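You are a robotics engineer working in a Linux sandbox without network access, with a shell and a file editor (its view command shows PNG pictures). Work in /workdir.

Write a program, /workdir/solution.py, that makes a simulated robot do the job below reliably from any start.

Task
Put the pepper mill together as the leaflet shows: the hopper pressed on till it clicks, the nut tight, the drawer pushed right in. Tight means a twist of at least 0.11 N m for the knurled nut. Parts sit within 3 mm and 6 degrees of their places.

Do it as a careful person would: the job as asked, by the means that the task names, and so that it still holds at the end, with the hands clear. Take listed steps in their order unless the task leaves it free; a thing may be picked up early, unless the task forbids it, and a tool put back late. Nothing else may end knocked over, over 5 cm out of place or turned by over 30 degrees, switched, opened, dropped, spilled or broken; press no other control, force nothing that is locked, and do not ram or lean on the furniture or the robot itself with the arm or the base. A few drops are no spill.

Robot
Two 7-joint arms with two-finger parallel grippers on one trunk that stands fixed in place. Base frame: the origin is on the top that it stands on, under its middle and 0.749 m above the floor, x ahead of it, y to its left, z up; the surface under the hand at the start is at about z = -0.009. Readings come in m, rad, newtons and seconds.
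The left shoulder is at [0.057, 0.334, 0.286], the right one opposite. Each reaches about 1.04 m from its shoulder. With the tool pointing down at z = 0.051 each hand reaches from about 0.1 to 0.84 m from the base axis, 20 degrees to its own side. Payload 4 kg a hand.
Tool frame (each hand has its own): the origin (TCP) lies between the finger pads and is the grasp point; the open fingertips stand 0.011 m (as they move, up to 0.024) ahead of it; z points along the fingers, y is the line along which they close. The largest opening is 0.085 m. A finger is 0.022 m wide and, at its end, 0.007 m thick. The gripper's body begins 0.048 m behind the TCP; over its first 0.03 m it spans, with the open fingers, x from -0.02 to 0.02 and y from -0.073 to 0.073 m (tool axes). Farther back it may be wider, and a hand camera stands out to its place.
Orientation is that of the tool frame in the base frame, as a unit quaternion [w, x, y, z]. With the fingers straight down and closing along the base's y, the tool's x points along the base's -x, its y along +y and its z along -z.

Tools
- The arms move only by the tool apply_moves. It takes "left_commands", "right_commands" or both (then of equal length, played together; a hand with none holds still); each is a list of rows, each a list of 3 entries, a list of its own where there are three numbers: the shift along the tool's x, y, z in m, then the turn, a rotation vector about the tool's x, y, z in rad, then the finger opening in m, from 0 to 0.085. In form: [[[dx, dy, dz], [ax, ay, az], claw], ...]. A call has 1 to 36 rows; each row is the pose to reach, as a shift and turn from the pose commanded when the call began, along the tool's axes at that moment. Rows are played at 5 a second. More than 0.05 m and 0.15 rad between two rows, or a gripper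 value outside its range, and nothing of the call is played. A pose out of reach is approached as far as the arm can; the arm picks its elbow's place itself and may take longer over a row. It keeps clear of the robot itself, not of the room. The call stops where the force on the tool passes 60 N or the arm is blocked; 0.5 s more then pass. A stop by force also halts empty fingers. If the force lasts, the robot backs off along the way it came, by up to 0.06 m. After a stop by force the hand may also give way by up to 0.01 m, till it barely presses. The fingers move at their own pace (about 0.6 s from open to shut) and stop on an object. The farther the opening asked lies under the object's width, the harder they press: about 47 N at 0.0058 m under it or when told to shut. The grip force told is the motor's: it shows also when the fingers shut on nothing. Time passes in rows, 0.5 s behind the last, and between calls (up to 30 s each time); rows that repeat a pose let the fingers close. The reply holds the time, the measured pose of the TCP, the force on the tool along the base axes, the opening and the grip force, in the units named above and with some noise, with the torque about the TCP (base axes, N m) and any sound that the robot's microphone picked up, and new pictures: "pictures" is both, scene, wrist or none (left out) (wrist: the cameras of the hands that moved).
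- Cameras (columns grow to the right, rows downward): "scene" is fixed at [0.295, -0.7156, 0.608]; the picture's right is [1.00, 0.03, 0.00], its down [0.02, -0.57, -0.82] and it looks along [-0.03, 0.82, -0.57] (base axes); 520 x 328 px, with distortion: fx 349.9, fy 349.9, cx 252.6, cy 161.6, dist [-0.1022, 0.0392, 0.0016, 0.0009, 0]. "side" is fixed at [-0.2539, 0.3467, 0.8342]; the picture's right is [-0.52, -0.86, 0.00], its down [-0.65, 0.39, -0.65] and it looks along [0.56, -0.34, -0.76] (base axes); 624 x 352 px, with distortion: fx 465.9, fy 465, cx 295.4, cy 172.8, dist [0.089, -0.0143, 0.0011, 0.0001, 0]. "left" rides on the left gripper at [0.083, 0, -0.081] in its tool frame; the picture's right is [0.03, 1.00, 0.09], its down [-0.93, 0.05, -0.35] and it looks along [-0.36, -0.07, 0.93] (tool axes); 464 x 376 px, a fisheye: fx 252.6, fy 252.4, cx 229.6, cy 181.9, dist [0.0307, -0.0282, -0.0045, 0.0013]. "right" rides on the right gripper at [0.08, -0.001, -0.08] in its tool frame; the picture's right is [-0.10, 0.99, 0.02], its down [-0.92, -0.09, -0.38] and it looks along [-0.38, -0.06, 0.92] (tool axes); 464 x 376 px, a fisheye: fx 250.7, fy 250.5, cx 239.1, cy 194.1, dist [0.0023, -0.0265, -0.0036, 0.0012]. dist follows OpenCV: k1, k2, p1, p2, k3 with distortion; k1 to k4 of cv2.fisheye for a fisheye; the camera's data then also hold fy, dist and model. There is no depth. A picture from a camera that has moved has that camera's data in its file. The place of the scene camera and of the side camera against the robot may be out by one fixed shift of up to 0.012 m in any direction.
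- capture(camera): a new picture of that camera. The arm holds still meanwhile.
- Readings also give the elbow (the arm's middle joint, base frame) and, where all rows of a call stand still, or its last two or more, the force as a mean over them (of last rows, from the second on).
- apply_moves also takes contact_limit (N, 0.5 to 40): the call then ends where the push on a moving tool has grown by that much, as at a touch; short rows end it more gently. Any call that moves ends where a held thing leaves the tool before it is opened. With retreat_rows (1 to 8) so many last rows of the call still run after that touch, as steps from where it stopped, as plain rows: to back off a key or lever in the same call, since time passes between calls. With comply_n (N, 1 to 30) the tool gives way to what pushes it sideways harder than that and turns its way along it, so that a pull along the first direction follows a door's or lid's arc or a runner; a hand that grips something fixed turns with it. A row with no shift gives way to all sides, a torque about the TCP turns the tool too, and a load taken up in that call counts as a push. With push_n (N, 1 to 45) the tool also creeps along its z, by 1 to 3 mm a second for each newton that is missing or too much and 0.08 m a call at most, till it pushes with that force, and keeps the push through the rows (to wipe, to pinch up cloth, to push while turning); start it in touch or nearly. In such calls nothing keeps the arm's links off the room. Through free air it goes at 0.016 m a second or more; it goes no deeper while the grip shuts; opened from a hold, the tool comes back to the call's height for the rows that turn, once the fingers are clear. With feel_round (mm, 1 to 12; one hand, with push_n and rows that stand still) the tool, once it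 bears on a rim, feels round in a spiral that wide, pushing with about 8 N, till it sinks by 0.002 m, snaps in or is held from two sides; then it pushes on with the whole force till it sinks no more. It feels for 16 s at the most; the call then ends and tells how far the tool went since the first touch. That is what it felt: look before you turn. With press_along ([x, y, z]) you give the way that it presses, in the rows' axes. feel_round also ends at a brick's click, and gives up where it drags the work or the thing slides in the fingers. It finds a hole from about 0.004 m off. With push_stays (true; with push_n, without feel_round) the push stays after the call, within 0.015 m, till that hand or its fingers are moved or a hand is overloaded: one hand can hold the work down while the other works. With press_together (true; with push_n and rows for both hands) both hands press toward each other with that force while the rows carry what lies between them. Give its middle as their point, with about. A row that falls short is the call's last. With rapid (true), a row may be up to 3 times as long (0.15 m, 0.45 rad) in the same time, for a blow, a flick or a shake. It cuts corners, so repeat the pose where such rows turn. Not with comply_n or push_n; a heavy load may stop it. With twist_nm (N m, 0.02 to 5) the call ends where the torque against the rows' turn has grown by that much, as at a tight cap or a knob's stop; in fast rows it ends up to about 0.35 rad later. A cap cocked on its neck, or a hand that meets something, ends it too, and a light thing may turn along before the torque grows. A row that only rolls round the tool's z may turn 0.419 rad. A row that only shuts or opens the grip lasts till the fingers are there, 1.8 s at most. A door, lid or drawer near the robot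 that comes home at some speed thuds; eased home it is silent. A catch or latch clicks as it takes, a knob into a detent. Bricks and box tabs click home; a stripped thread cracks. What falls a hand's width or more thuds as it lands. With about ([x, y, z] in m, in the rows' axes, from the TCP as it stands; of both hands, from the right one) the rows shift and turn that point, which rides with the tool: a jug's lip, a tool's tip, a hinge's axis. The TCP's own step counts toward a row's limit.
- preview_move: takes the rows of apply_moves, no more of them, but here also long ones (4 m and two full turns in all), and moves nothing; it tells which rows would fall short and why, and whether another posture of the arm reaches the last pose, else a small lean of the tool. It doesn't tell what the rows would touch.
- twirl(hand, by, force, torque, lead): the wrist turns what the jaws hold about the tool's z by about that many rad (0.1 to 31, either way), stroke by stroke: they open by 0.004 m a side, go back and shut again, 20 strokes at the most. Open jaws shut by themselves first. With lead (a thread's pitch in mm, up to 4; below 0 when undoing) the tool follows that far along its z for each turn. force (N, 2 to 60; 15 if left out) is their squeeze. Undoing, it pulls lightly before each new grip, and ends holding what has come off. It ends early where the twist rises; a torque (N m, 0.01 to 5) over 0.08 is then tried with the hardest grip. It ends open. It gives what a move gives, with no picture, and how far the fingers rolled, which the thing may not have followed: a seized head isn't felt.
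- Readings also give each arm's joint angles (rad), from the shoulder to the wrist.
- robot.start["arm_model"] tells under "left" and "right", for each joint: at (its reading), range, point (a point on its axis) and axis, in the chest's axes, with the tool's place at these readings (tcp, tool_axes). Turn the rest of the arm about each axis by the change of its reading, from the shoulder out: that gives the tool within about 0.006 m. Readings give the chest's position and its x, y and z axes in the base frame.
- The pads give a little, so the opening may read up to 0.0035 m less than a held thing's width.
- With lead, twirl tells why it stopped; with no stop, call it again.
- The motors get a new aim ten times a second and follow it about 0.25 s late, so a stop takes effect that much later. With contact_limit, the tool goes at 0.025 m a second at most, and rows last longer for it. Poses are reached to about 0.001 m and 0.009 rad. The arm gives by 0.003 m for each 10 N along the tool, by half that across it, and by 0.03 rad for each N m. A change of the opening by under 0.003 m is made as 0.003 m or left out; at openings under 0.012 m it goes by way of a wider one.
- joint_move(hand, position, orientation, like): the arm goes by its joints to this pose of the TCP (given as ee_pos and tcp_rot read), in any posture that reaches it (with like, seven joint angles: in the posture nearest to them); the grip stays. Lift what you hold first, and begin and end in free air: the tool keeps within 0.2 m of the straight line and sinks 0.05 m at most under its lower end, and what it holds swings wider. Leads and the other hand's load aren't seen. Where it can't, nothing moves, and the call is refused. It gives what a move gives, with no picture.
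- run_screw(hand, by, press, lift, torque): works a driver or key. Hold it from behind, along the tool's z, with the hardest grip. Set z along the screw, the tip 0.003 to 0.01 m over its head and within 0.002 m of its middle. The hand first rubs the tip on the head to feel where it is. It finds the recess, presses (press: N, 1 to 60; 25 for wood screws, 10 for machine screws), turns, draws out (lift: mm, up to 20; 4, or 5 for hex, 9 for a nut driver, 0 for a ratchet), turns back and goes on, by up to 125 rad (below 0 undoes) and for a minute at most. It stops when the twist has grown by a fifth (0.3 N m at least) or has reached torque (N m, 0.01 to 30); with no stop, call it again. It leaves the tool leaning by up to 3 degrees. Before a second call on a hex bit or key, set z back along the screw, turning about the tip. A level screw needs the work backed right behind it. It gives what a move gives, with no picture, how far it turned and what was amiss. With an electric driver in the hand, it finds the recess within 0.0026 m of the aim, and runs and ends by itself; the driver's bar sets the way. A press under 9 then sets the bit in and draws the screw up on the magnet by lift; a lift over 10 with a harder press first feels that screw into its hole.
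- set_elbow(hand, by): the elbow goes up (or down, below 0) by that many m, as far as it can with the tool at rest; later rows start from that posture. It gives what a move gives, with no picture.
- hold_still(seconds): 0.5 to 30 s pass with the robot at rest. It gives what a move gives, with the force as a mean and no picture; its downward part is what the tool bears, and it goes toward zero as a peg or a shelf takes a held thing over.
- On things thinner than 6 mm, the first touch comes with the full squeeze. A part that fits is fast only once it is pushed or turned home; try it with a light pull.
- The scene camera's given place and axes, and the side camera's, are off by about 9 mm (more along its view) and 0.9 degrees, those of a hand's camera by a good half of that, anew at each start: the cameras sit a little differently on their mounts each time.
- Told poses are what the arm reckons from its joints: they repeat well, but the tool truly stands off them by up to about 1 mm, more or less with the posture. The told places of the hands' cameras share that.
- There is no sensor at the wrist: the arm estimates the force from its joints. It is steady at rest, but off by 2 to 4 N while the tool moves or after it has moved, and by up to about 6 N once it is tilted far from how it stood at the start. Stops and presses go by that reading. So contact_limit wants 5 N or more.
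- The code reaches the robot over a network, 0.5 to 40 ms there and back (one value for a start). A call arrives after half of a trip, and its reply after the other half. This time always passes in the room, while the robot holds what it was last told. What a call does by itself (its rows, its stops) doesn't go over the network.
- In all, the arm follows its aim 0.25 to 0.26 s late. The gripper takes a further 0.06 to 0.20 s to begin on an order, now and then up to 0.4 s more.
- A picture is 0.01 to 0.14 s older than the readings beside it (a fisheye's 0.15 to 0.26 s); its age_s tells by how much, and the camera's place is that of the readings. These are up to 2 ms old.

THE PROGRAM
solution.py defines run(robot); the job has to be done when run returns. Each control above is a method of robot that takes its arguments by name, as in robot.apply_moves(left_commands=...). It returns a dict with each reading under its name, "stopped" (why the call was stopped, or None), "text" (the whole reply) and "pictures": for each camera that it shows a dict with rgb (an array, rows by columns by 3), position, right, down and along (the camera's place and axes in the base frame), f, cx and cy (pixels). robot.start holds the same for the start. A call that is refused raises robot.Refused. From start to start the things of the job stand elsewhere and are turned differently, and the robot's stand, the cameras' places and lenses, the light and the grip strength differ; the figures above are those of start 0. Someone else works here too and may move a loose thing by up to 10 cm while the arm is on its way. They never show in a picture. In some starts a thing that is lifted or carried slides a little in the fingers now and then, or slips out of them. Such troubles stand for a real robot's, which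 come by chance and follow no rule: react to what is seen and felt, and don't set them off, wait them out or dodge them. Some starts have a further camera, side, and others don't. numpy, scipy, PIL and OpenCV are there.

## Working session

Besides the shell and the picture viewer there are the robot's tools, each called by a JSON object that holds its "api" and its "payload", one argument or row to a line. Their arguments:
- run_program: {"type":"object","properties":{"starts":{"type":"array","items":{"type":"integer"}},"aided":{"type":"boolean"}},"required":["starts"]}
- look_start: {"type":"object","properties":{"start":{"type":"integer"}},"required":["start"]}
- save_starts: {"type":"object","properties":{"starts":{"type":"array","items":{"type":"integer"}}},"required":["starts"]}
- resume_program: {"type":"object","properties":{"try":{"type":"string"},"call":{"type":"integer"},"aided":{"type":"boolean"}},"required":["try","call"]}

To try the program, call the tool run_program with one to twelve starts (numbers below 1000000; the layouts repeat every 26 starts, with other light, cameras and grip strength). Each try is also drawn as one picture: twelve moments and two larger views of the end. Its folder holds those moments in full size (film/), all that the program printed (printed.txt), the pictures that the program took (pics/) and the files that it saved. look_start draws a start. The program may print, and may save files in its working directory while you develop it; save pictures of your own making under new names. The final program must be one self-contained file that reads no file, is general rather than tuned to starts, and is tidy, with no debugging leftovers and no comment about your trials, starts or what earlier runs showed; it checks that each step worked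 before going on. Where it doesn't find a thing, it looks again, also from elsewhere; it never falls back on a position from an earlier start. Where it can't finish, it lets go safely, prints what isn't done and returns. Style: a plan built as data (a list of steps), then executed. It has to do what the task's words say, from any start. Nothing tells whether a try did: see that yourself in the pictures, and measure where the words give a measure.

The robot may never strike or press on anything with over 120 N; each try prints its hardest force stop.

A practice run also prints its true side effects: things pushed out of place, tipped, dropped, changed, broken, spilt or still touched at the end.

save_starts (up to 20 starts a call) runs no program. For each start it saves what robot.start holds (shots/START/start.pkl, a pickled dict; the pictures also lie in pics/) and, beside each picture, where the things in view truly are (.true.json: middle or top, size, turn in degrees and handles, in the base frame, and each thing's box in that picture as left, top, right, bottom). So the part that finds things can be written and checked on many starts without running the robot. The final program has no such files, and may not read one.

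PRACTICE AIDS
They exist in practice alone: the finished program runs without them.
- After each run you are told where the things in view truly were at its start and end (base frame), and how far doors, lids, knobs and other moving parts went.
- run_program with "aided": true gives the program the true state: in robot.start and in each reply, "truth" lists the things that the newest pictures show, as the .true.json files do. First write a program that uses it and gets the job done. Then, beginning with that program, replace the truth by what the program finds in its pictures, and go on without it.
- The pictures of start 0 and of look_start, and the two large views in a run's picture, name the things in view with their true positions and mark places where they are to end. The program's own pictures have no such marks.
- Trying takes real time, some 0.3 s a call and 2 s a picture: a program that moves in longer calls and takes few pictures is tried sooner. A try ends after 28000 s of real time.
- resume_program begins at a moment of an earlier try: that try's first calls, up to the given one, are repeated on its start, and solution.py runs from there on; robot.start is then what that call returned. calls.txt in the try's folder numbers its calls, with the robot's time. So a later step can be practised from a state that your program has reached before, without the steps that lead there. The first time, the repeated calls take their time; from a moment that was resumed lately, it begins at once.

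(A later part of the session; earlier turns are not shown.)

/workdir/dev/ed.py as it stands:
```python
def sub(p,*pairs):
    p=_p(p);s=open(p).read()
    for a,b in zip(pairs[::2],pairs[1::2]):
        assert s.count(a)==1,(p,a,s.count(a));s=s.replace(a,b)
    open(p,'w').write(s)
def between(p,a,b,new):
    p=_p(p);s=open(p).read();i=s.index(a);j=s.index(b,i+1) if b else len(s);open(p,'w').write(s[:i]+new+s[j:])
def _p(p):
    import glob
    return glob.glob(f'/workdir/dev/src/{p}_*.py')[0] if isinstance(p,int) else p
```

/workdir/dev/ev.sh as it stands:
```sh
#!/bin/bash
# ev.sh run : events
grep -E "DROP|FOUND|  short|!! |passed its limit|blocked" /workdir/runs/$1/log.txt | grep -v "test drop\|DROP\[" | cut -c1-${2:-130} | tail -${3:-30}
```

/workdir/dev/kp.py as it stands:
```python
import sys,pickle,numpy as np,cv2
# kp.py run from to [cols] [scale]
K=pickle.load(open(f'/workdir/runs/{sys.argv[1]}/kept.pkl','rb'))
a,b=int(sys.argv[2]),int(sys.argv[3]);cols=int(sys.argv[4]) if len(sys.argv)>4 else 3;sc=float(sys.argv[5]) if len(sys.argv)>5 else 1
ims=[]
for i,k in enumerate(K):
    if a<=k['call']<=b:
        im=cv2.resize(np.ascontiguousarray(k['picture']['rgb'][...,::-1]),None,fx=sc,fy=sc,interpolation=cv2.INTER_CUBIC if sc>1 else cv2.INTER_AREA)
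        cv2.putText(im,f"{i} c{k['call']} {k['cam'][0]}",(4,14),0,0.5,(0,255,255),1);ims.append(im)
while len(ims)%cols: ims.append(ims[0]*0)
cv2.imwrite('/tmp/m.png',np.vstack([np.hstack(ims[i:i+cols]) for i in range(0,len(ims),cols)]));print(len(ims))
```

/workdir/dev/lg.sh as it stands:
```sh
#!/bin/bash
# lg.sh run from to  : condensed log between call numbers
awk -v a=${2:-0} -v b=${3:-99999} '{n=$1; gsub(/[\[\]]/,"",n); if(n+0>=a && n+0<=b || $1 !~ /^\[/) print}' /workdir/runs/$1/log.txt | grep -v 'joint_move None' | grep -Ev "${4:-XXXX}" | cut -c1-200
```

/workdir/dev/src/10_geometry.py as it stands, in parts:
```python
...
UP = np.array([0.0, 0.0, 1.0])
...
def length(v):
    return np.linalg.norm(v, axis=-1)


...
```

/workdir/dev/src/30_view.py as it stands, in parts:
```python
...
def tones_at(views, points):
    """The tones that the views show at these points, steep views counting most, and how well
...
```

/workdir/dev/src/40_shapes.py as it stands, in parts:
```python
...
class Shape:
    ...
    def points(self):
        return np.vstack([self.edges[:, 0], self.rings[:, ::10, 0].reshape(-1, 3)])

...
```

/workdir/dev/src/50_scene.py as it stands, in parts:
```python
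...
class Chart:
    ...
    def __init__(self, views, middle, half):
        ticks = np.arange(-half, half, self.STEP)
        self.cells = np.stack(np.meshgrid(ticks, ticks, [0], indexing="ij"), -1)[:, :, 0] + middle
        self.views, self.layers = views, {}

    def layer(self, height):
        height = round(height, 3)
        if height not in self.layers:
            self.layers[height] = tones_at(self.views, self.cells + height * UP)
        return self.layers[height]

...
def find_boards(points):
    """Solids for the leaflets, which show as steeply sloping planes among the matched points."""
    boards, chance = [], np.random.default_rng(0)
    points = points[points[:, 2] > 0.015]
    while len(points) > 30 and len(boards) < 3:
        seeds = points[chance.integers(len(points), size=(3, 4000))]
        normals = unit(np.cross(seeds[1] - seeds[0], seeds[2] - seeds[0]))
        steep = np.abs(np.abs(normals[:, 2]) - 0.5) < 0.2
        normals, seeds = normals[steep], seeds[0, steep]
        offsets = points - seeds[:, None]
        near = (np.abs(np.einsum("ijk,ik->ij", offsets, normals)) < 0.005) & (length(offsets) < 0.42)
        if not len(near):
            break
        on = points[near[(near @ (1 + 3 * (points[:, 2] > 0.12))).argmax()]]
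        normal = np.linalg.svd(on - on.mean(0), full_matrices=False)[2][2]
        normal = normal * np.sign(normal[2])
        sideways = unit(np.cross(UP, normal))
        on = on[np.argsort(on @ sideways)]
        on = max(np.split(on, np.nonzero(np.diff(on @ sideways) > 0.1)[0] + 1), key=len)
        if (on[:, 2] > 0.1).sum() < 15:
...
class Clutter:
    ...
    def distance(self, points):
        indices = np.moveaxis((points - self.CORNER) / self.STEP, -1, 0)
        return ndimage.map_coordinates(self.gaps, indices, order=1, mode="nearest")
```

```bash
cd /workdir/dev; sed -n 301,543p src/70_steps.py; cat src/30_view.py
```

```text
        for _ in range(8):
            middle = place_of(scene.in_mill(z=height)) + fingertips(0.0215) * UP
            self.round_nut(pose(middle, hand_axes(bearing(middle - arm.shoulder))))
            start = arm.tool
            stop = str(self.rig.call("twirl", hand=arm.name, by=12, force=20, torque=0.22, lead=1.0)["stopped"])
            note("twirl", stop, self.rig.reply.get("fingers rolled"), (arm.tool - start)[:3, 3] * 1000, arm.tool[:2, 2], self.rig.heard)  # DEBUG
            height = max(height + (arm.tool - start)[2, 3] / MM, NUT_TIGHT + 2)
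            tight = tight + 1 if "torque" in stop else 0
            arm.fingers(0.034)
            arm.nudge(0.05 * UP, 0.015)
            if tight == 2 or "nothing" in stop:
                return tight == 2
            scene.track(CASE, [self.look(arm)])
        return False

    def tighten_nut(self):
        """Screws the nut down while the other hand keeps the crank from turning along."""
        scene, arm, helper = self.scene, self.worker, self.rig.other(self.worker)
        if NUT not in scene.mounted:
            self.mount(NUT)
        crank = self.sight_crank()
        posts, strain = self.post_poses(arm, place_of(scene.places[CASE]))
        ahead = (yaw_of(crank) - bearing(-posts[:, :3, 2])) % (2 * np.pi)
        strain += 0.05 * ahead + 4 * (np.abs(wrap(ahead)) < 0.6)
        note("post", strain.min(), posts[strain.argmin()][:3, 2:].T.round(2).tolist(), helper.solve(posts[strain.argmin()]))  # DEBUG
        if strain.min() > OUT / 2:
            raise Setback("no hand can hold the crank")
        if abs(wrap(ahead[strain.argmin()])) < 0.6:
            self.turn_spindle(1.5 - wrap(ahead[strain.argmin()]))
        post = posts[strain.argmin()]
        helper.fingers(0)
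        self.go(helper, shifted(post, 0.05 * UP))
        self.barred[helper].append(post)
        try:
            helper.home_in(post)
            tight = self.screw_down()
        finally:
            self.park(arm)
            helper.nudge(0.006 * level(bearing(post[:3, 2]) + np.pi / 2) - 0.01 * post[:3, 2], 0.006)
            helper.nudge(0.05 * UP, 0.015)
        proud = self.touch_from_above(NUT_TIGHT + 18, 0)
        arm.nudge(0.05 * UP, 0.015)
        if proud < -4 and not tight:
            scene.lost[NUT] = scene.places[CASE] @ scene.mounted.pop(NUT)
        if proud > 3 or not tight:
            raise Setback("the nut did not come down tight")

    def turn_spindle(self, turn):
        """Turns the crank by way of the nut, and leaves it in the middle of its play on the square."""
        arm, play = self.worker, np.copysign(0.087, turn)
        turns = np.r_[np.linspace(0, turn + play, int(abs(turn + play) / 0.13) + 2), [turn + play] * 3, turn]
        runs = spun(self.over_mill(NUT_TIGHT + 4, 0.0215)[0][:, None], -turns)
        wraps_round = np.ptp(arm.solve(runs)[0][..., 6], axis=1) > 4
        run = runs[(self.strain(arm, runs, 0.034, [CASE]).max(1) + OUT * wraps_round).argmin()]
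        self.park(self.rig.other(arm))
        self.round_nut(run[0])
        arm.fingers(0.0215 * self.scene.size - 0.007)
        arm.follow(run[1:])
        arm.fingers(0.034)
        arm.nudge(0.05 * UP, 0.015)
        self.scene.mounted[CRANK] = spun(pose(), turn) @ self.scene.mounted[CRANK]

    def point_crank(self):
        """Turns the crank till it points as on the leaflet."""
        if NUT not in self.scene.mounted:
            raise Setback("there is no nut to turn the crank by")
        for count in range(5):
            turn = wrap(-yaw_of(self.sight_crank()) + yaw_of(self.scene.places[CASE]) + np.pi / 2)
            if count and abs(turn) < 0.04:
                return
            self.turn_spindle(turn)
        raise Setback("the crank does not point as on the leaflet")

    def sight_front(self):
        """Measures the case from the front."""
        target, front = place_of(self.scene.in_mill(100, 70)), yaw_of(self.scene.places[CASE])
        return self.sight_mill(self.tour(lambda arm: sorted(
            (self.viewpoint(arm, target, front + turn) for turn in (0, 0.5, -0.5, 1.0, -1.0)), key=FIRST)[:2]))

    def sight_drawer(self):
        """Notes where the drawer is in the case, if it is; returns how far it stands out, in mm."""
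        scene, views = self.scene, self.sight_front()
        lane = carry(scene.places[CASE], np.mgrid[49:104:5, -20:21:40, 0:1].T[0] * MM * scene.size)
        covered = 5 * np.cumprod(tones_at(views, lane)[0][..., WARM].min(0) > 0.5).sum()
        found = [scene.fit(DRAWER_FRONT, scene.in_mill(DRAWER_HOME + covered + x, DRAWER.seat), views, 0.004,
                           blockers=scene.solids_of(CASE)[2:3]) for x in (0, 4, 8, 12)]
        frame, support = max(found, key=SECOND)
        seat = np.linalg.inv(scene.places[CASE]) @ frame
        note("drawer", covered, [round(s, 2) for _, s in found], place_of(seat) * 1000 / scene.size, scene.lintel_shade(scene.places[CASE], views))  # DEBUG
        if covered:
            inside = DRAWER in scene.mounted or support > 0.2 and abs(seat[1, 3]) < 0.004
        else:
            inside = (scene.lintel_shade(scene.places[CASE], views) or 0) < 0.2 or support > 0.33
        if inside:
            scene.forget(DRAWER)
            scene.mounted[DRAWER] = seat
        elif DRAWER in scene.mounted:
            scene.lost[DRAWER] = scene.places[CASE] @ scene.mounted.pop(DRAWER)
            raise Setback("the drawer is not seen in the case")
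        return seat[0, 3] / MM - DRAWER_HOME * scene.size

    def check_case(self):
        """Makes sure, looking past the held part, that the case stands where it did."""
        scene = self.scene
        frame, support = scene.fit(MILL.shape, scene.places[CASE], [self.look_past_load()], 0.003,
                                   blockers=scene.solids_of(CASE)[3:])
        note("still there", support, place_of(frame - scene.places[CASE]) * 1000)  # DEBUG
        if support < 0.15 or length(place_of(frame - scene.places[CASE])) > 0.005:
            raise Setback("the case has moved")

    def insert_drawer(self):
        """Slides the drawer as far into the case as the fingers can follow."""
        scene = self.scene
        if DRAWER in scene.lost:
            self.sight_drawer()
        if DRAWER in scene.mounted:
            return
        self.locate(DRAWER)
        views = self.sight_front()
        note("front", scene.lintel_shade(scene.places[CASE], views))  # DEBUG
        if (scene.lintel_shade(scene.places[CASE], views) or 1) < 0.15:
            self.find_front()
        self.pick_for_mill(DRAWER, lambda: np.array([[scene.in_mill(x, DRAWER.seat + z) for x, z in (
            (DRAWER_OUT, 110), (DRAWER_OUT, 0), (DRAWER_LET_GO, 0))]]))
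        hold, arm, front = self.held, self.held.arm, scene.places[CASE][:3, 0]

        def tool(x, z):
            return scene.in_mill(x, DRAWER.seat + z) @ hold.tool

        self.go(arm, tool(DRAWER_OUT, 110))
        self.check_case()
        self.go(arm, tool(DRAWER_OUT, 12))
        self.look_past_load()
        try:
            arm.home_in(tool(78, 7))
            arm.creep(tool(78, -3), 0.001, 6)
            floor = max((arm.tool - tool(78, 0))[2, 3] / MM, 0)
            note("floor", (arm.tool - tool(78, 0))[2, 3] / MM, self.rig.reply["stopped"] is not None)  # DEBUG
            for lift in (1, 3, -1, 5):
                arm.home_in(tool(78, floor + lift))
                if not arm.creep(tool(DRAWER_LET_GO, floor + lift), 0.003):
                    break
                note("stuck", lift, (np.linalg.inv(scene.places[CASE]) @ hold.frame)[:3, 3] * 1000)  # DEBUG
                arm.line(tool(78, floor + lift), 0.005)
            else:
                raise Setback("the drawer does not slide in")
        except Setback:
            if len(arm.load):
                arm.line(tool(DRAWER_OUT, 2), 0.005)
            raise
        self.let_go()
        scene.mounted[DRAWER] = np.linalg.inv(scene.places[CASE]) @ hold.frame
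        arm.nudge(0.03 * front - 0.04 * arm.tool[:3, 2], 0.012)

    def push_drawer(self):
        """Pushes the drawer home by its knob, with shut fingers."""
        scene = self.scene
        self.insert_drawer()
        out = self.sight_drawer()
        if out < 1.5:
            return
        lean, roll = (grid.ravel() for grid in np.meshgrid((0.3, 0.45, 0.6, 0.8), around(4)))
        pushes = pose(axes=hand_axes(roll, lean, np.pi)) @ pose(-fingertips(0) * UP)
        tools = np.array([scene.in_mill(x, 25) @ pushes for x in (68, 115)])
        strain = np.array([self.strain(arm, tools, 0, [CASE], scene.solids_of(CASE)[2:3]).max(0)
                           + length(place_of(arm.tool - scene.places[CASE])) for arm in self.rig.arms])
        strain += 2 * np.abs(lean - 0.6) + 0.3 * np.abs(np.cos(roll))
        side, index = np.unravel_index(strain.argmin(), strain.shape)
        arm, push = self.rig.arms[side], pushes[index]
        arm.fingers(0)
        self.go(arm, scene.in_mill(82 + out, 25 - 7 * (out > 40)) @ push)
        touched = arm.creep(scene.in_mill(61, 25) @ push, 0.003, 15)
        note("pushed", touched, arm.reading("contact_force"), self.rig.heard)  # DEBUG
        arm.nudge(0.025 * scene.places[CASE][:3, 0], 0.01)
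        if self.sight_drawer() > 1.5:
            raise Setback("the drawer is not right in")

    def withdraw(self):
        if self.held:
            self.held.tries = 0
        self.free_hands()
        for arm in sorted(self.rig.arms, key=lambda arm: -arm.tool[2, 3]):
            self.park(arm)


# ---------------------------------------------------------------------------- the plan

@dataclass
class Step:
    """What is to be the case afterward, the action that brings it about, and its arguments."""
    aim: str
    action: callable
    arguments: tuple = ()
    tries: int = 12
    vital: bool = True  # whether the later steps depend on it


PLAN = [
    Step("the table surveyed", Assembler.survey, tries=3),
    Step("the parts found", Assembler.find_parts, tries=4),
    Step("the table's height felt", Assembler.feel_table),
    Step("the case in reach of both hands", Assembler.stand_case),
    Step("the spindle in the case", Assembler.mount, (SPINDLE,)),
    Step("the burr ring in the case", Assembler.mount, (RING,)),
    Step("the hopper on the case", Assembler.mount, (HOPPER,)),
    Step("the hopper clicked home", Assembler.press_hopper, tries=3, vital=False),
    Step("the lid on the hopper", Assembler.mount, (LID,)),
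    Step("the crank on the spindle's square", Assembler.mount, (CRANK,)),
    Step("the crank seen on the spindle", Assembler.sight_crank, tries=2, vital=False),
    Step("the nut on the thread", Assembler.mount, (NUT,)),
    Step("the nut tight", Assembler.tighten_nut, tries=5, vital=False),
    Step("the crank pointing as on the leaflet", Assembler.point_crank, tries=3, vital=False),
    Step("the drawer in its opening", Assembler.insert_drawer),
    Step("the drawer right in", Assembler.push_drawer),
]
FINISH = Step("the hands clear", Assembler.withdraw)


def carry_out(assembler, step):
    """Tries a step till it has worked; tells whether it has."""
    for attempt in range(step.tries):
        try:
            note("==", step.aim, assembler.rig.readings["time"], CALLS[0])  # DEBUG
            if attempt:
                assembler.free_hands()
            step.action(assembler, *step.arguments)
            return True
        except Setback as setback:
            print(f"{step.aim}: {setback}")
            note("!!", setback)  # DEBUG
    return False


def run(robot):
    assembler, left = Assembler(robot), [*PLAN, FINISH]
    for step in PLAN:
        if carry_out(assembler, step):
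            left.remove(step)
        elif step.vital:
            break
    if carry_out(assembler, FINISH):
        left.remove(FINISH)
    print("Not done: " + "; ".join(step.aim for step in left) if left else "The pepper mill is put together.")


# ---------------------------------------------------------------------------- pictures

MOUNT_SPREAD = np.array([0.003, 0.003, 0.005, 0.006, 0.006, 0.006])
WARM, BLACK, GREY, BUSY, BARE, GLINTING = range(6)


def sample(image, pixels):
    """Bilinear values of an image at pixels (..., 2); zero outside of it."""
    flat = np.float32(pixels).reshape(-1, 2)
    padded = np.resize(flat, (len(flat) // 1024 + 1, 1024, 2))
    values = cv2.remap(image, padded, None, cv2.INTER_LINEAR).reshape(-1, *image.shape[2:])
    return values[:len(flat)].reshape(pixels.shape[:-1] + image.shape[2:])


def ramp(values, low, high):
    return np.clip((values - low) / (high - low), 0, 1)


def blur(image, sigma):
    return cv2.GaussianBlur(np.float32(image), (0, 0), sigma)


class View:
    """A picture of a hand's fisheye camera.

    `mount` is the shift and turn by which that camera sits off its told place; all views of one
    camera share it. `hidden` are balls (x, y, z, radius) in the base frame that block the view.
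    """

    def __init__(self, picture, mount, hidden):
        axes = np.column_stack([picture[name] for name in ("right", "down", "along")])
        self.told = pose(picture["position"], Rotation.from_matrix(axes).as_matrix())
        self.mount = mount
        self.focal = np.array([picture["f"], picture["fy"]])
        self.centre = np.array([picture["cx"], picture["cy"]])
        self.lens = np.r_[np.array(picture["dist"])[::-1], 1.0]
        self.rgb = np.asarray(picture["rgb"])
        self.pixels = np.indices(self.rgb.shape[1::-1]).T.astype(float)
        rays = self.rays(self.pixels)
        black = ndimage.label(blur(self.rgb.max(-1), 1) < 12)[0]
        corners = np.isin(black, black[[0, 0, -1, -1], [0, -1, 0, -1]]) & (black > 0)
        usable = ~ndimage.binary_dilation(corners, iterations=9)
        for ball in hidden:
            toward = ball[:3] - self.place
            usable &= rays @ toward < np.sqrt(max(toward @ toward - ball[3] ** 2, 1e-6))
        self.usable = np.float32(ndimage.binary_erosion(usable))

    @property
    def frame(self):
        return self.told @ pose(self.mount[:3], rotation(self.mount[3:]))

    @property
    def place(self):
        return place_of(self.frame)

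    def project(self, points):
        frame = self.frame
        local = (points - place_of(frame)) @ frame[:3, :3]
        aside = np.hypot(local[..., 0], local[..., 1]) + 1e-12
        angle = np.arctan2(aside, local[..., 2])
        radius = angle * np.polyval(self.lens, np.minimum(angle, 1.3) ** 2)
        return self.centre + self.focal * local[..., :2] * (radius / aside)[..., None]

    def rays(self, pixels):
        flat = (pixels - self.centre) / self.focal
        angles = np.linspace(0, 1.4, 300)
        angle = np.interp(length(flat), angles * np.polyval(self.lens, angles ** 2), angles)[..., None]
        return np.concatenate([unit(flat) * np.sin(angle), np.cos(angle)], -1) @ self.frame[:3, :3].T

    def without(self, points):
        """This view with the patch left out that a thing with these corners covers."""
        rest = copy.copy(self)
        hull = cv2.convexHull(np.int32(self.project(points).round()))
        rest.usable = cv2.polylines(cv2.fillConvexPoly(self.usable.copy(), hull, 0), [hull], True, 0, 3)
        return rest

    def tones(self):
        """How far each pixel has each of the tones, judged against the table."""
        logs = np.log(blur(self.rgb, 0.6) + 6)
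        light, warmth = logs.mean(-1), logs[..., 0] - logs[..., 2]
        uneven = blur(np.hypot(*np.gradient(blur(light, 0.9))), 1.0)
        usable = self.usable > 0
        bright = usable & (light > np.percentile(light[usable], 70) - 0.5)
        warmth -= np.percentile(blur(warmth, 2)[bright], 30)
        bare = bright & (np.abs(blur(warmth, 2)) < 0.12) & (blur(uneven, 2) < 0.012)
        dark = blur(light * bare, 16) / (blur(bare, 16) + 1e-9) - light
        warm = ramp(warmth, 0.15, 0.35)
        cool = [ramp(dark, 0.5, 0.8), ramp(dark, 0.2, 0.45), ramp(uneven, 0.012, 0.035)]
        cool.append((1 - ramp(dark, 0.3, 0.5)) * (1 - ramp(uneven, 0.018, 0.03)))
        across = 2 * round(0.006 * self.focal[0] / max(self.place[2], 0.1)) + 1
        spot = cv2.getStructuringElement(cv2.MORPH_ELLIPSE, (across, across))
        glint = cv2.morphologyEx(light, cv2.MORPH_TOPHAT, spot) * (1 - warm) * (1 - cool[1])
        cool.append(ramp(cv2.dilate(glint, spot), 0.07, 0.17))
        return np.dstack([warm] + [(1 - warm) * tone for tone in cool]).astype(np.float32)

    def gradients(self):
        light = blur((self.rgb / (np.percentile(self.rgb, 75) + 10)) ** 2, 0.7)
        gain = 0.5 / np.sqrt(blur(light.mean(-1), 4) + 0.02)[..., None]
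        vivid = 2 * light - light.mean(-1, keepdims=True)
        return [gain * gradient for gradient in np.gradient(vivid, axis=(1, 0))]

    def edges_near(self, pixels, across, reach):
        """For each pixel: how far off the likeliest edge lies along `across`, and how clear it is."""
        offsets = np.arange(-np.ceil(2 * reach) - 1, np.ceil(2 * reach) + 1.1, 0.5)
        line = pixels[:, None] + offsets[:, None] * across[:, None]
        by_column, by_row = (sample(gradient, line) for gradient in self.gradients)
        column, row = across.T[..., None, None]
        steep = length(by_column * column + by_row * row)
        clear = steep ** 2 / (steep ** 2 + 6 * length(by_column * row - by_row * column) ** 2 + 3e-4)
        before, at, after = steep[:, :-2], steep[:, 1:-1], steep[:, 2:]
        clear = (clear * (sample(self.usable, line) > 0.99))[:, 1:-1] * ((at > before) & (at >= after))
        offset = offsets[1:-1] + 0.25 * (after - before) / np.maximum(2 * at - before - after, 1e-6)
        merit = clear * np.sqrt(at) * np.exp(-0.5 * (offsets[1:-1] / reach) ** 2)
        best = np.arange(len(pixels)), merit.argmax(1)
        return offset[best] * (clear[best] > 0), clear[best]

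    def features(self):
        grey = np.sqrt(blur(self.rgb.mean(-1), 0.5))
        grey = np.uint8(np.clip(grey / np.percentile(grey, 90) * 235, 0, 255))
        finder = cv2.SIFT_create(900, 4, 0.02, 10, 1.3, enable_precise_upscale=True)
        spots, looks = finder.detectAndCompute(grey, np.uint8(blur(self.usable, 3) > 0.95))
        if not spots:
            return np.zeros((0, 2)), np.zeros((0, 128))
        return np.array([spot.pt for spot in spots]), unit(np.sqrt(looks))


def tones_at(views, points):
    """The tones that the views show at these points, steep views counting most, and how well
    each point is seen (about 1 for each view from straight above)."""
    total, seen = 0.0, 0.0
    for view in views:
        pixels = view.project(points)
        weight = sample(view.usable, pixels) * unit(view.place - points)[..., 2].clip(0) ** 6
        total, seen = total + weight[..., None] * sample(view.tones, pixels), seen + weight
    return total / (seen[..., None] + 1e-9), seen


def crossing(first, first_rays, second, second_rays):
    """Where rays of two views pass each other, and the angle by which they miss."""
    base, normal = second.place - first.place, np.cross(first_rays, second_rays)
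    square = (normal * normal).sum(-1) + 1e-12
    near = (np.cross(base, second_rays) * normal).sum(-1) / square
    far = (np.cross(base, first_rays) * normal).sum(-1) / square
    spread = np.hypot(length(np.cross(base, first_rays)), length(np.cross(base, second_rays)))
    miss = np.where(np.minimum(near, far) > 0.05, normal @ base / spread, 1.0)
    return first.place + near[..., None] * first_rays, miss


def match(first, second, tolerance):
    """The pixels in two views of features that look alike and may be one point in the room."""
    (spots, looks), (other_spots, other_looks) = first.features, second.features
    likeness = looks @ other_looks.T
    if not likeness.size:
        return spots[:0], spots[:0]
    mine, other = np.nonzero((likeness > 0.88) & (likeness > likeness.max(0) - 0.01)
                             & (likeness > likeness.max(1)[:, None] - 0.01))
    spots, other_spots = spots[mine], other_spots[other]
    points, miss = crossing(first, first.rays(spots), second, second.rays(other_spots))
    good = (np.abs(miss) < tolerance) & (np.abs(points[:, 2] - 0.14) < 0.19)
    return spots[good], other_spots[good]


def slopes(function, vectors, step=1e-5):
    """A function's values and their derivatives by the entries of the vectors that it reads."""
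    values, columns = function(), []
    for vector in vectors:
        for index in range(len(vector)):
            vector[index] += step
            columns.append((function() - values) / step)
            vector[index] -= step
    return values, np.array(columns).T


def calibrate(views, mounts):
    """Adjusts the cameras' mounts till matched rays meet.

    Returns what is then known of the mounts (an inverse covariance) and the points where they meet.
    """
    pairs = [(a, b, *match(a, b, 0.025)) for a, b in itertools.combinations(views, 2)
             if 0.05 < length(a.place - b.place) < 0.45]

    def crossings():
        found = [crossing(a, a.rays(mine), b, b.rays(other)) for a, b, mine, other in pairs]
        return [np.concatenate(column) for column in zip(*found)]

    prior = np.diag(np.tile(MOUNT_SPREAD, 2) ** -2.0)
    for scale in np.geomspace(0.012, 0.0015, 7):
        miss, jacobian = slopes(lambda: crossings()[1], [mounts])
        weighted = jacobian.T * (np.abs(jacobian).max(1) < 100) / (scale + miss ** 2 / scale) ** 2 / 8
        known = prior + weighted @ jacobian
        mounts -= np.linalg.solve(known, prior @ mounts + weighted @ miss)
    points, miss = crossings()
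    return known, points[np.abs(miss) < 0.003]
```

```bash
cd /workdir/dev; cat src/45_parts.py
```

```text
# ---------------------------------------------------------------------------- the parts

def disc(x, z, *radii):
    return np.vstack([radius * level(around(6 + 2 * radius)) + (x, 0, z) for radius in radii]) * MM


def border(xs, width, z, *insets):
    return np.vstack([box((xs[0] + d, xs[1] - d), width - 2 * d, (z, z)).points for d in insets])


@dataclass
class Grip:
    """A way to hold a part, in mm: the width held, and where the fingertips are on the part."""
    width: float
    z: float
    x: float = 0.0
    headings: tuple = tuple(around(24))
    copies: int = 1  # how often the grip repeats round the part
    spare: float = 16.0  # how much wider the fingers open
    slack: float = 3.0  # how far the width that is met with may differ
    y: float = 0.0
    slant: float = 0.0  # how far the faces that are held are turned about y from upright

    def holds(self, size, lean):
        """The tool's poses in the part's frame; the hand leans about its closing line."""
        headings = np.array(self.headings)
        tips = (np.array([self.x, self.y, self.z]) * MM * size + 0.011 * abs(np.sin(lean)) * UP
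                + np.clip(0.03 * lean, -0.008, 0.008) * level(headings))
        holds = pose(tips, about(1, self.slant) @ hand_axes(headings, lean, headings))
        holds = holds @ pose(-fingertips(self.width * MM * size) * UP)
        return np.concatenate([spun(pose(), turn) @ holds for turn in around(self.copies)])


@dataclass(eq=False)
class Kind:
    """A part at its usual size, in mm: z is 0 at its foot, and x points to its front or its knob."""
    name: str
    shape: Shape
    patches: list  # (level points, a tone, whether it shows there)
    sides: int = 0  # how often its patches repeat in a turn; 0 if they are round
    guesses: int = 1  # how many turns of it only its edges tell apart
    grips: tuple = ()  # the first is the one to mount it with
    entry: float = 0.0  # its foot's height in the mill where it first has to fit,
    seat: float = 0.0  # where it is home,
    leeway: float = 2.8  # and how far above that it cannot have got stuck

    def __post_init__(self):
        self.part, self.within, self.forms = self, pose(), [self]

    def add_form(self, form, within):
        """Notes another way in which the part may be found, and the part's pose within that form."""
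        form.part, form.within = self, within
        self.forms.append(form)

    def may_lie(self, tilt, waist, *grips, spin=0, slope=0, marks=Shape(), **changes):
        """Adds the form that the part takes when it has fallen over by `tilt` degrees.

        That form's x points to the part's top, and its origin lies under the part's point `waist`.
        """
        axes = Rotation.from_euler("zyx", (spin, tilt, slope), degrees=True).as_matrix()
        points = self.shape.points @ axes.T
        within = pose(-np.r_[axes[:2] @ (waist[0], 0, waist[1]) * MM, points[:, 2].min()], axes)
        points = points + place_of(within)
        centre, rays = middle_of(points), level(around(48))
        sides = spatial.ConvexHull((points - centre)[:, :2]).equations
        rim = rays / (rays[:, :2] @ sides[:, :2].T / -sides[:, 2]).max(1)[:, None]
        tone = self.patches[0][1]
        patches = [(centre + np.vstack([0.4 * rim, 0.8 * rim]), tone, True),
                   (centre + rim + 0.013 * rays, tone, False)]
        patches += [(centre + 0.4 * rim, other, shows) for _, other, shows in self.patches if other != tone]
        self.add_form(Kind(self.name, (self.shape + marks).moved(within), grips=grips,
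                           **{"patches": patches, **changes}), within)
        return self.forms[-1]


FORE_AND_AFT, SIDEWAYS = (0, np.pi), (np.pi / 2, -np.pi / 2)
MILL = Kind(
    "mill",
    box((-46.2, 46.2), 92.4, (0, 10.3)) + box((-39, 39), 78, (10.3, 72.7))
    + box((-45, 45), 90, (72.7, 80)),
    [(border((-45, 45), 90, 80, 3, 8), WARM, True),
     (border((-45, 45), 90, 80, -6, -25), WARM, False)],
    sides=4)
CASE = Kind(
    "case", MILL.shape + circle(20.3, 79.7) + circle(17.5, 79.7),
    MILL.patches + [(disc(0, 80, 25), WARM, True), (disc(0, 80, 32), WARM, True),
                    (disc(0, 80, 18), WARM, False)],
    sides=4, grips=[Grip(32, 72, 29, SIDEWAYS, copies=4)])
BLOCK = Kind(
    "spindle block", box((-29.5, 29.5), 59, (0, 19.7)),
    [(border((-29, 29), 58, 20, 3, 8), WARM, True), (border((-29, 29), 58, 20, -6), WARM, False),
     ((35 * level(around(4) + np.pi / 4) + 20 * UP) * MM, WARM, True)],
    sides=4)
STAND = Kind(
    "spindle in its block", BLOCK.shape + turned((4.9, 42), (4.9, 77))
    + Shape([rod(0.077 * UP, 0.1 * UP, 0.0035)]), BLOCK.patches, sides=4, grips=[Grip(10, 60.8, spare=28)])
SPINDLE = Kind(
    "spindle",
    drum(3.6, 0, 14) + turned((11.5, 15), (11.5, 18), (5.5, 37)) + drum(4.9, 37, 75)
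    + box((-3.5, 3.5), 7, (75, 84)) + drum(3, 84, 95),
    [(disc(0, 20, 8), GREY, True), (disc(0, 60, 2), BUSY, True), (disc(0, 20, 22), GREY, False)],
    grips=[Grip(10, 56, spare=22)], entry=72, seat=49, leeway=7)
RING = Kind(
    "burr ring", drum(16.1, 0, 19.7) + circle(13.4, 19.7) + circle(13.4, 0),
    [(disc(0, 12, 4, 9, 13), GREY, True), (disc(0, 12, 26), GREY, False)],
    grips=[Grip(32.5, 11.5), Grip(32.5, 4, 8, FORE_AND_AFT, copies=12)], entry=80, seat=70, leeway=4)
HOPPER = Kind(
    "hopper", drum(28.4, 20, 33.2) + circle(25.4, 33.2) + circle(9.4, 33.2) + drum(21.7, 0, 10.5)
    + turned((21.7, 10.5), (28.4, 20)),
    [(disc(0, 28, 8, 20, 25), WARM, True), (disc(0, 28, 35), WARM, False)],
    grips=[Grip(56.5, 11)], entry=112, seat=80, leeway=6)
LID = Kind(
    "lid", drum(28.5, 0, 6) + circle(6.8, 11) + circle(5.8, 0),
    [(disc(0, 6, 12, 19, 25), BLACK, True), (disc(0, 6, 34), BLACK, False)],
    grips=[Grip(57, 0)], entry=134, seat=113, leeway=6)
CRANK = Kind(
    "crank", drum(10.3, 0, 8.3) + box((-3.8, 3.8), 7.6, (8.3, 8.3)) + box((10, 49), 10.6, (0, 3.7))
    + (turned((8.7, 8), (11.2, 23.5)) + dome(11.2, 23.5, 33.5)).at(56.6),
    [(disc(56.6, 20, 3, 7), WARM, True), (disc(56.6, 20, 18), WARM, False),
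     (disc(0, 6, 4, 10), BUSY, True), (border((14, 40), 10, 6, 0), BUSY, True),
     (border((-20, 80), 40, 6, 0), BUSY, False)],
    sides=1, grips=[Grip(20.5, 0.5, 0, FORE_AND_AFT), Grip(22, 13, 56.6)],
    entry=144, seat=124, leeway=3.3)
NUT = Kind(
    "nut", drum(10.9, 0, 11.7) + dome(10.4, 11.7, 18) + circle(3.3, 0),
    [(disc(0, 12, 3, 6, 10), BUSY, True), (disc(0, 12, 3, 7), WARM, False),
     (disc(0, 12, 3, 7), BLACK, False), (disc(0, 6, 25), BUSY, False),
     (disc(0, 12, 2), GLINTING, True)],
    grips=[Grip(21.5, 2.5), Grip(21.5, 2.5, 8, FORE_AND_AFT, copies=12)], entry=144, seat=139)
DRAWER_FRONT = box((33.7, 39), 62.2, (0, 35.7)) + drum(7.4, 48.3, 54.3).at(0, 18.3, about(1, np.pi / 2))
DRAWER = Kind(
    "drawer", box((-35, 33.7), 56.8, (0, 31)) + box((-31, 29.7), 48.8, (31, 31)) + DRAWER_FRONT,
    [(border((-35, 39), 57, 28, 3, 10, 18, 25), WARM, True), (disc(50, 20, 3), WARM, True),
     (border((-35, 41), 57, 28, -6), WARM, False)],
    sides=1, guesses=2, grips=[Grip(62.5, 12, 34, FORE_AND_AFT), Grip(57, 12, 0, FORE_AND_AFT),
                               Grip(4, 18, -33, SIDEWAYS)], seat=10)
ON_THE_TABLE = (LID, CASE, DRAWER, STAND, HOPPER, CRANK, RING, NUT)

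SPINDLE.add_form(STAND, pose(4.8 * MM * UP))
SPINDLE.may_lie(97, (0, 58), Grip(10, 1, 0, FORE_AND_AFT), Grip(23, 5, -40, FORE_AND_AFT, spare=12),
                Grip(10, 1, 20, FORE_AND_AFT, spare=10), sides=1,
                patches=[(disc(-35, 11, 3, 6), GREY, True), (border((-55, 35), 8, 7, 0), BUSY, True),
                         (border((-72, 52), 46, 7, 0), BUSY, False), (border((-72, 52), 46, 7, 0), GREY, False)])
RING.may_lie(90, (0, 10), Grip(32.5, 3, 8, FORE_AND_AFT, copies=2), Grip(20, 8, 0, SIDEWAYS), guesses=7)
HOPPER.may_lie(71, (0, 26), Grip(56.5, 14, 0, FORE_AND_AFT), Grip(33.5, 20, -7, SIDEWAYS, slant=-0.33),
               guesses=12)
HOPPER.may_lie(180, (0, 26), Grip(56.5, 1.5, 0, FORE_AND_AFT), Grip(43.5, 22), marks=circle(19.5, 0))
LID.may_lie(90, (0, 3), Grip(57, 18, 0, FORE_AND_AFT), Grip(7, 40, 0, SIDEWAYS), sides=2, guesses=2)
LID.may_lie(171.5, (0, 3), Grip(57, 1, 0, FORE_AND_AFT), Grip(57, 1), guesses=6)
NUT_ON_ITS_SIDE = NUT.may_lie(88, (0, 7), Grip(21.5, 1, 10, FORE_AND_AFT), Grip(18, 3, 2, SIDEWAYS))
NUT_UPSIDE_DOWN = NUT.may_lie(180, (0, 6), Grip(21.5, 1, 6, FORE_AND_AFT, copies=2), Grip(21.5, 4), patches=[
    (disc(0, 18, 1), GREY, True), (disc(0, 18, 8), BLACK, False), (disc(0, 18, 8), WARM, False),
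    (disc(0, 6, 25), BUSY, False)])
DRAWER.may_lie(90, (36, 18), Grip(62.5, 58, 0, FORE_AND_AFT), Grip(35.7, 58, 0, SIDEWAYS),
               spin=180, sides=2, guesses=2)
DRAWER.may_lie(176, (0, 16), Grip(57, 6, 0, FORE_AND_AFT), spin=180, sides=2, guesses=2)
for way in (1, -1):
    DRAWER.may_lie(90, (2, 16), Grip(74, 41, 3, FORE_AND_AFT, spare=10), Grip(31, 36, 0, SIDEWAYS),
                   spin=90 * way, sides=2, guesses=2)
for ways, roll, pitch, edges, z in (((1, -1), 75, -4, (-22, -20), 8), ((1, -1), 148, 17, (-16, -6), 16),
                                    ((1,), 180, 22, (-5, 5), 17)):
    for way in ways:
        lever = np.array([(x, -y * way, z) for x in edges for y in range(20, 63, 4)])
        CRANK.may_lie(roll, (56.6, 23.5), Grip(22, 1, 0, FORE_AND_AFT),
                      Grip(12, 1, np.mean(edges) + 2, SIDEWAYS, spare=26, slack=10, y=-56 * way),
                      spin=90 * way, slope=pitch * way, sides=1,
                      patches=[(disc(0, 11, 3, 7), WARM, True), (disc(0, 11, 22), WARM, False),
                               (lever * MM, BUSY, True), ((lever + (20, 0, 0)) * MM, BUSY, False)])
```

```bash
cd /workdir/dev; grep -n "\.pixels" src/* *.py | head; cat > /tmp/e.py <<'E'
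exec(open('/workdir/dev/ed.py').read())
sub(30,'''        self.pixels = np.indices(self.rgb.shape[1::-1]).T.astype(float)
        rays = self.rays(self.pixels)
''','''        rays = self.rays(np.indices(self.rgb.shape[1::-1]).T)
''')
sub(50,'''        offsets = points - seeds[:, None]
        near = (np.abs(np.einsum("ijk,ik->ij", offsets, normals)) < 0.005) & (length(offsets) < 0.42)
''','''        near = np.abs(normals @ points.T - (normals * seeds).sum(1)[:, None]) < 0.005
        near &= spatial.distance.cdist(seeds, points) < 0.42
''','''            self.layers[height] = tones_at(self.views, self.cells + height * UP)
''','''            strips = [tones_at(self.views, strip + height * UP) for strip in np.array_split(self.cells, self.strips)]
            self.layers[height] = [np.concatenate(each, dtype=np.float32) for each in zip(*strips)]
''','''        self.views, self.layers = views, {}
''','''        self.views, self.layers, self.strips = views, {}, len(ticks) ** 2 // 30000 + 1
''')
E
python /tmp/e.py; python /tmp/mem.py 045_start48; ./ev.sh 045_start55; ./lg.sh 045_start55 0 9999 | grep -n "drawer" | head -60
```

```text
src/30_view.py:40:        self.pixels = np.indices(self.rgb.shape[1::-1]).T.astype(float)
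src/30_view.py:41:        rays = self.rays(self.pixels)
start 84 84 0.4
80
kept 125 92 0.4
views 125 107 0.7
calib 162 122 2.8
1783 1301
boards 173 152 2.9
lidNone 295 295 4.6
caseNone 321 321 8.0
drawer3 359 359 12.2
spindle in its block3 359 359 13.1
hopper3 359 359 13.7
crank4 369 369 17.0
burr ring5 393 393 17.9
nut5 393 393 18.4
clutter 525 476 18.8
[920] !! the drawer is not right in
[941] !! the drawer is not right in
[961] !! the drawer is not right in
[981] !! the drawer is not right in
[987] !! the case was not where it had been seen
[1010] !! the drawer is not right in
[1016] !! the case was not where it had been seen
[1048] !! the case was not where it had been seen
[1086] !! the drawer is not right in
[1117] !! the drawer is not right in
[1146] !! the drawer is not right in
[1175] !! the drawer is not right in
5:[75] search drawer [[0.37, 0.09, 0.06]]
195:[798] == the drawer in its opening 1283.7 798
199:[808] hold drawer None 14.0
200:[808] hold drawer ('right', 0.0, 4, 0.0) 4.55
201:[824] track drawer 2 0.38 [0.31 1.49]
202:[824] hold drawer ('right', 0.0, 4, 0.0) 4.25
203:[829] track drawer 1 0.18 [0.25 2.6 ]
204:[829] search drawer [[0.08, 0.07]]
205:[829]   err drawer [ 0.79  2.05 -0.45] 0.4
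206:[835] grip drawer 4.0 4.2 [0.13 0.15 0.15]
208:[846] hold drawer ('left', 0.3, 62.5, 0.0) 2.2
209:[862] track drawer 2 0.38 [0.98 1.27]
210:[862] hold drawer ('left', 0.3, 62.5, 0.0) 2.2
211:[865] track drawer 1 0.59 [-1.09  0.06]
212:[865]   err drawer [ 0.69  1.69 -0.91] -0.1
213:[871] grip drawer 65.3 65.1 [ 0.5   0.51 -0.31]
215:[881]   in hand 96 drawer [-1.12  0.56 -0.88] tilt 0
216:[881] load drawer -0.0 -0.0 0.62 0.62
218:[884]   in hand 97 drawer [-1.53  0.69 -0.74] tilt 0
219:[884] load drawer 0.5 -0.0 0.64 0.64
221:[896] == the drawer right in 1426.2 896
224:[903] drawer 35 [0.17, 0.23, 0.22, 0.2] [47.84 -0.38 10.  ] -0.5508083357757312
229:[920] drawer 5 [0.17, 0.16, 0.25, 0.19] [19.86  1.41 10.  ] 0.005650412138283581
230:[920] !! the drawer is not right in
231:[920] == the drawer right in 1454.4 920
235:[926] drawer 30 [0.13, 0.2, 0.14, 0.19] [42.16 -1.22 10.  ] -0.4087898516790869
240:[941] drawer 5 [0.12, 0.15, 0.23, 0.19] [20.28 -1.03 10.  ] -0.05511319209871594
241:[941] !! the drawer is not right in
242:[941] == the drawer right in 1480.4 941
246:[947] drawer 30 [0.16, 0.23, 0.23, 0.21] [43.45  0.19 10.  ] -0.45821111790448976
251:[961] drawer 15 [0.13, 0.23, 0.23, 0.19] [27.65 -0.84 10.  ] -0.12206465575001997
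252:[961] !! the drawer is not right in
253:[961] == the drawer right in 1505.1 961
257:[967] drawer 30 [0.12, 0.23, 0.21, 0.17] [43.49 -0.8  10.  ] -0.4651299129004509
262:[981] drawer 10 [0.15, 0.18, 0.19, 0.2] [29.68  1.57 10.  ] -0.05440405926184489
263:[981] !! the drawer is not right in
264:[981] == the drawer right in 1530.5 981
268:[987] == the drawer right in 1535.9 987
271:[993] drawer 55 [0.19, 0.15, 0.17, 0.16] [62.51 -2.88 10.  ] 0.12280682353182668
276:[1010] drawer 5 [0.13, 0.2, 0.2, 0.22] [24.69  2.78 10.  ] -0.052402685378591274
277:[1010] !! the drawer is not right in
278:[1010] == the drawer right in 1565.6 1010
282:[1016] == the drawer right in 1571.1 1016
285:[1022] drawer 55 [0.17, 0.18, 0.19, 0.19] [69.25 -0.28 10.  ] 0.11864408022352493
292:[1048] == the drawer right in 1615.7 1048
303:[1062] drawer 55 [0.22, 0.21, 0.19, 0.2] [61.34  1.77 10.  ] 0.12195775863338405
307:[1086] drawer 55 [0.12, 0.15, 0.17, 0.16] [68.7  -0.13 10.  ] 0.08219616601168715
308:[1086] !! the drawer is not right in
309:[1086] == the drawer right in 1679.4 1086
312:[1092] drawer 55 [0.14, 0.1, 0.17, 0.14] [69.43 -0.75 10.  ] 0.18174301494982636
316:[1117] drawer 55 [0.18, 0.13, 0.17, 0.17] [62.66 -0.15 10.  ] 0.037078741738633056
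317:[1117] !! the drawer is not right in
318:[1117] == the drawer right in 1734.2 1117
321:[1123] drawer 55 [0.14, 0.19, 0.2, 0.15] [68.57 -0.28 10.  ] 0.11518678830909296
325:[1146] drawer 55 [0.11, 0.17, 0.2, 0.14] [68.61 -0.64 10.  ] 0.1397899676395929
326:[1146] !! the drawer is not right in
327:[1146] == the drawer right in 1785.0 1146
330:[1152] drawer 55 [0.11, 0.16, 0.2, 0.18] [68.66 -0.27 10.  ] 0.16970565703635765
334:[1175] drawer 55 [0.13, 0.17, 0.19, 0.19] [68.94 -0.13 10.  ] 0.16214152044319058
335:[1175] !! the drawer is not right in
```

```bash
cd /workdir/dev; ./lg.sh 045_start55 798 965; ./lg.sh 045_start55 76 200 | grep -E "shades|places|err case|=="; python kp.py 045_start55 880 925
```

```text
[798] track case 1 0.38 [-0.7  -0.07]
[798]   err case [-0.37  0.7  -0.67] -0.4
[798] crank [0.38, 0.38, 0.1, 0.1, 0.1, 0.09] [147.56   2.11]
[798] == the drawer in its opening 1283.7 798
[808] track case 1 0.54 [-0.41  0.01]
[808]   err case [ 0.14  0.57 -0.68] -0.5
[808] front 1.0283776025703262
[808] hold drawer None 14.0
[808] hold drawer ('right', 0.0, 4, 0.0) 4.55
[824] track drawer 2 0.38 [0.31 1.49]
[824] hold drawer ('right', 0.0, 4, 0.0) 4.25
[829] track drawer 1 0.18 [0.25 2.6 ]
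[829] search drawer [[0.08, 0.07]]
[829]   err drawer [ 0.79  2.05 -0.45] 0.4
[835] grip drawer 4.0 4.2 [0.13 0.15 0.15]
[836] bias [-1.26  1.29 -0.01]
[846] hold drawer ('left', 0.3, 62.5, 0.0) 2.2
[862] track drawer 2 0.38 [0.98 1.27]
[862] hold drawer ('left', 0.3, 62.5, 0.0) 2.2
[865] track drawer 1 0.59 [-1.09  0.06]
[865]   err drawer [ 0.69  1.69 -0.91] -0.1
[871] grip drawer 65.3 65.1 [ 0.5   0.51 -0.31]
[872] bias [-0.56 -0.05  0.18]
[881]   in hand 96 drawer [-1.12  0.56 -0.88] tilt 0
[881] load drawer -0.0 -0.0 0.62 0.62
[881] still there 0.5033474748441535 [ 0.16  1.83 -0.  ]
[884]   in hand 97 drawer [-1.53  0.69 -0.74] tilt 0
[884] load drawer 0.5 -0.0 0.64 0.64
[889] floor -1.1401133609051788 False
[896] == the drawer right in 1426.2 896
[903] track case 1 0.24 [-6.9  -9.33]
[903]   err case [15.57 23.82 -0.68] 0.5
[903] drawer 35 [0.17, 0.23, 0.22, 0.2] [47.84 -0.38 10.  ] -0.5508083357757312
[909] pushed False [3.7 3.2 3.1] 
[920] track case 1 0.14 [-4.07 -5.83]
[920] search case [[]]
[920]   err case [29.86 45.7  -0.68] -1.7
[920] drawer 5 [0.17, 0.16, 0.25, 0.19] [19.86  1.41 10.  ] 0.005650412138283581
[920] !! the drawer is not right in
[920] == the drawer right in 1454.4 920
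[926] track case 1 0.15 [-6.87 -8.8 ]
[926] search case [[0.08]]
[926]   err case [16.03 26.26 -0.68] -0.2
[926] drawer 30 [0.13, 0.2, 0.14, 0.19] [42.16 -1.22 10.  ] -0.4087898516790869
[931] pushed False [3.9 2.  3.4] 
[941] track case 1 0.14 [-3.03 -5.62]
[941] search case [[0.01, 0.01, 0.01]]
[941]   err case [30.03 44.47 -0.68] 1.9
[941] drawer 5 [0.12, 0.15, 0.23, 0.19] [20.28 -1.03 10.  ] -0.05511319209871594
[941] !! the drawer is not right in
[941] == the drawer right in 1480.4 941
[947] track case 1 0.15 [-5.53 -7.42]
[947] search case [[0.09, 0.01, 0.01]]
[947]   err case [16.73 25.06 -0.68] 0.9
[947] drawer 30 [0.16, 0.23, 0.23, 0.21] [43.45  0.19 10.  ] -0.45821111790448976
[951] pushed False [3.9 3.5 3.8] 
[961] track case 1 0.13 [-4.06 -5.8 ]
[961] search case [[0.08, 0.01, 0.0]]
[961]   err case [25.18 39.19 -0.69] 1.1
[961] drawer 15 [0.13, 0.23, 0.23, 0.19] [27.65 -0.84 10.  ] -0.12206465575001997
[961] !! the drawer is not right in
[961] == the drawer right in 1505.1 961
[107] == the table's height felt 176.7 107
[118] == the case in reach of both hands 197.3 118
[134]   err case [0.21 0.95 0.02] -0.2
[134] shades [0.615549007953277, 0.036462467964083124, -0.15277203024893787, 0.0444838679420759]
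[134]   err case [0.21 0.95 0.02] -0.2
[134] places [(array([ 0.25, -0.1 ]), 0.28, 2.66, 'left'), (array([0.3, 0. ]), 1.06, 1.71, 'left')]
[148]   err case [0.51 0.87 0.09] -0.2
[182]   err case [-0.22  0.94  0.08] 0.5
[182] shades [0.7437924995800178, 0.061220819874014856, -0.1323115754245297, 0.04904223626565725]
[182]   err case [-0.22  0.94  0.08] 0.5
[182] places [(array([ 0.3, -0. ]), 1.07, -1.37, 'left'), (array([0.3, 0. ]), 1.07, 1.37, 'left')]
[182] == the spindle in the case 279.7 182
9
```

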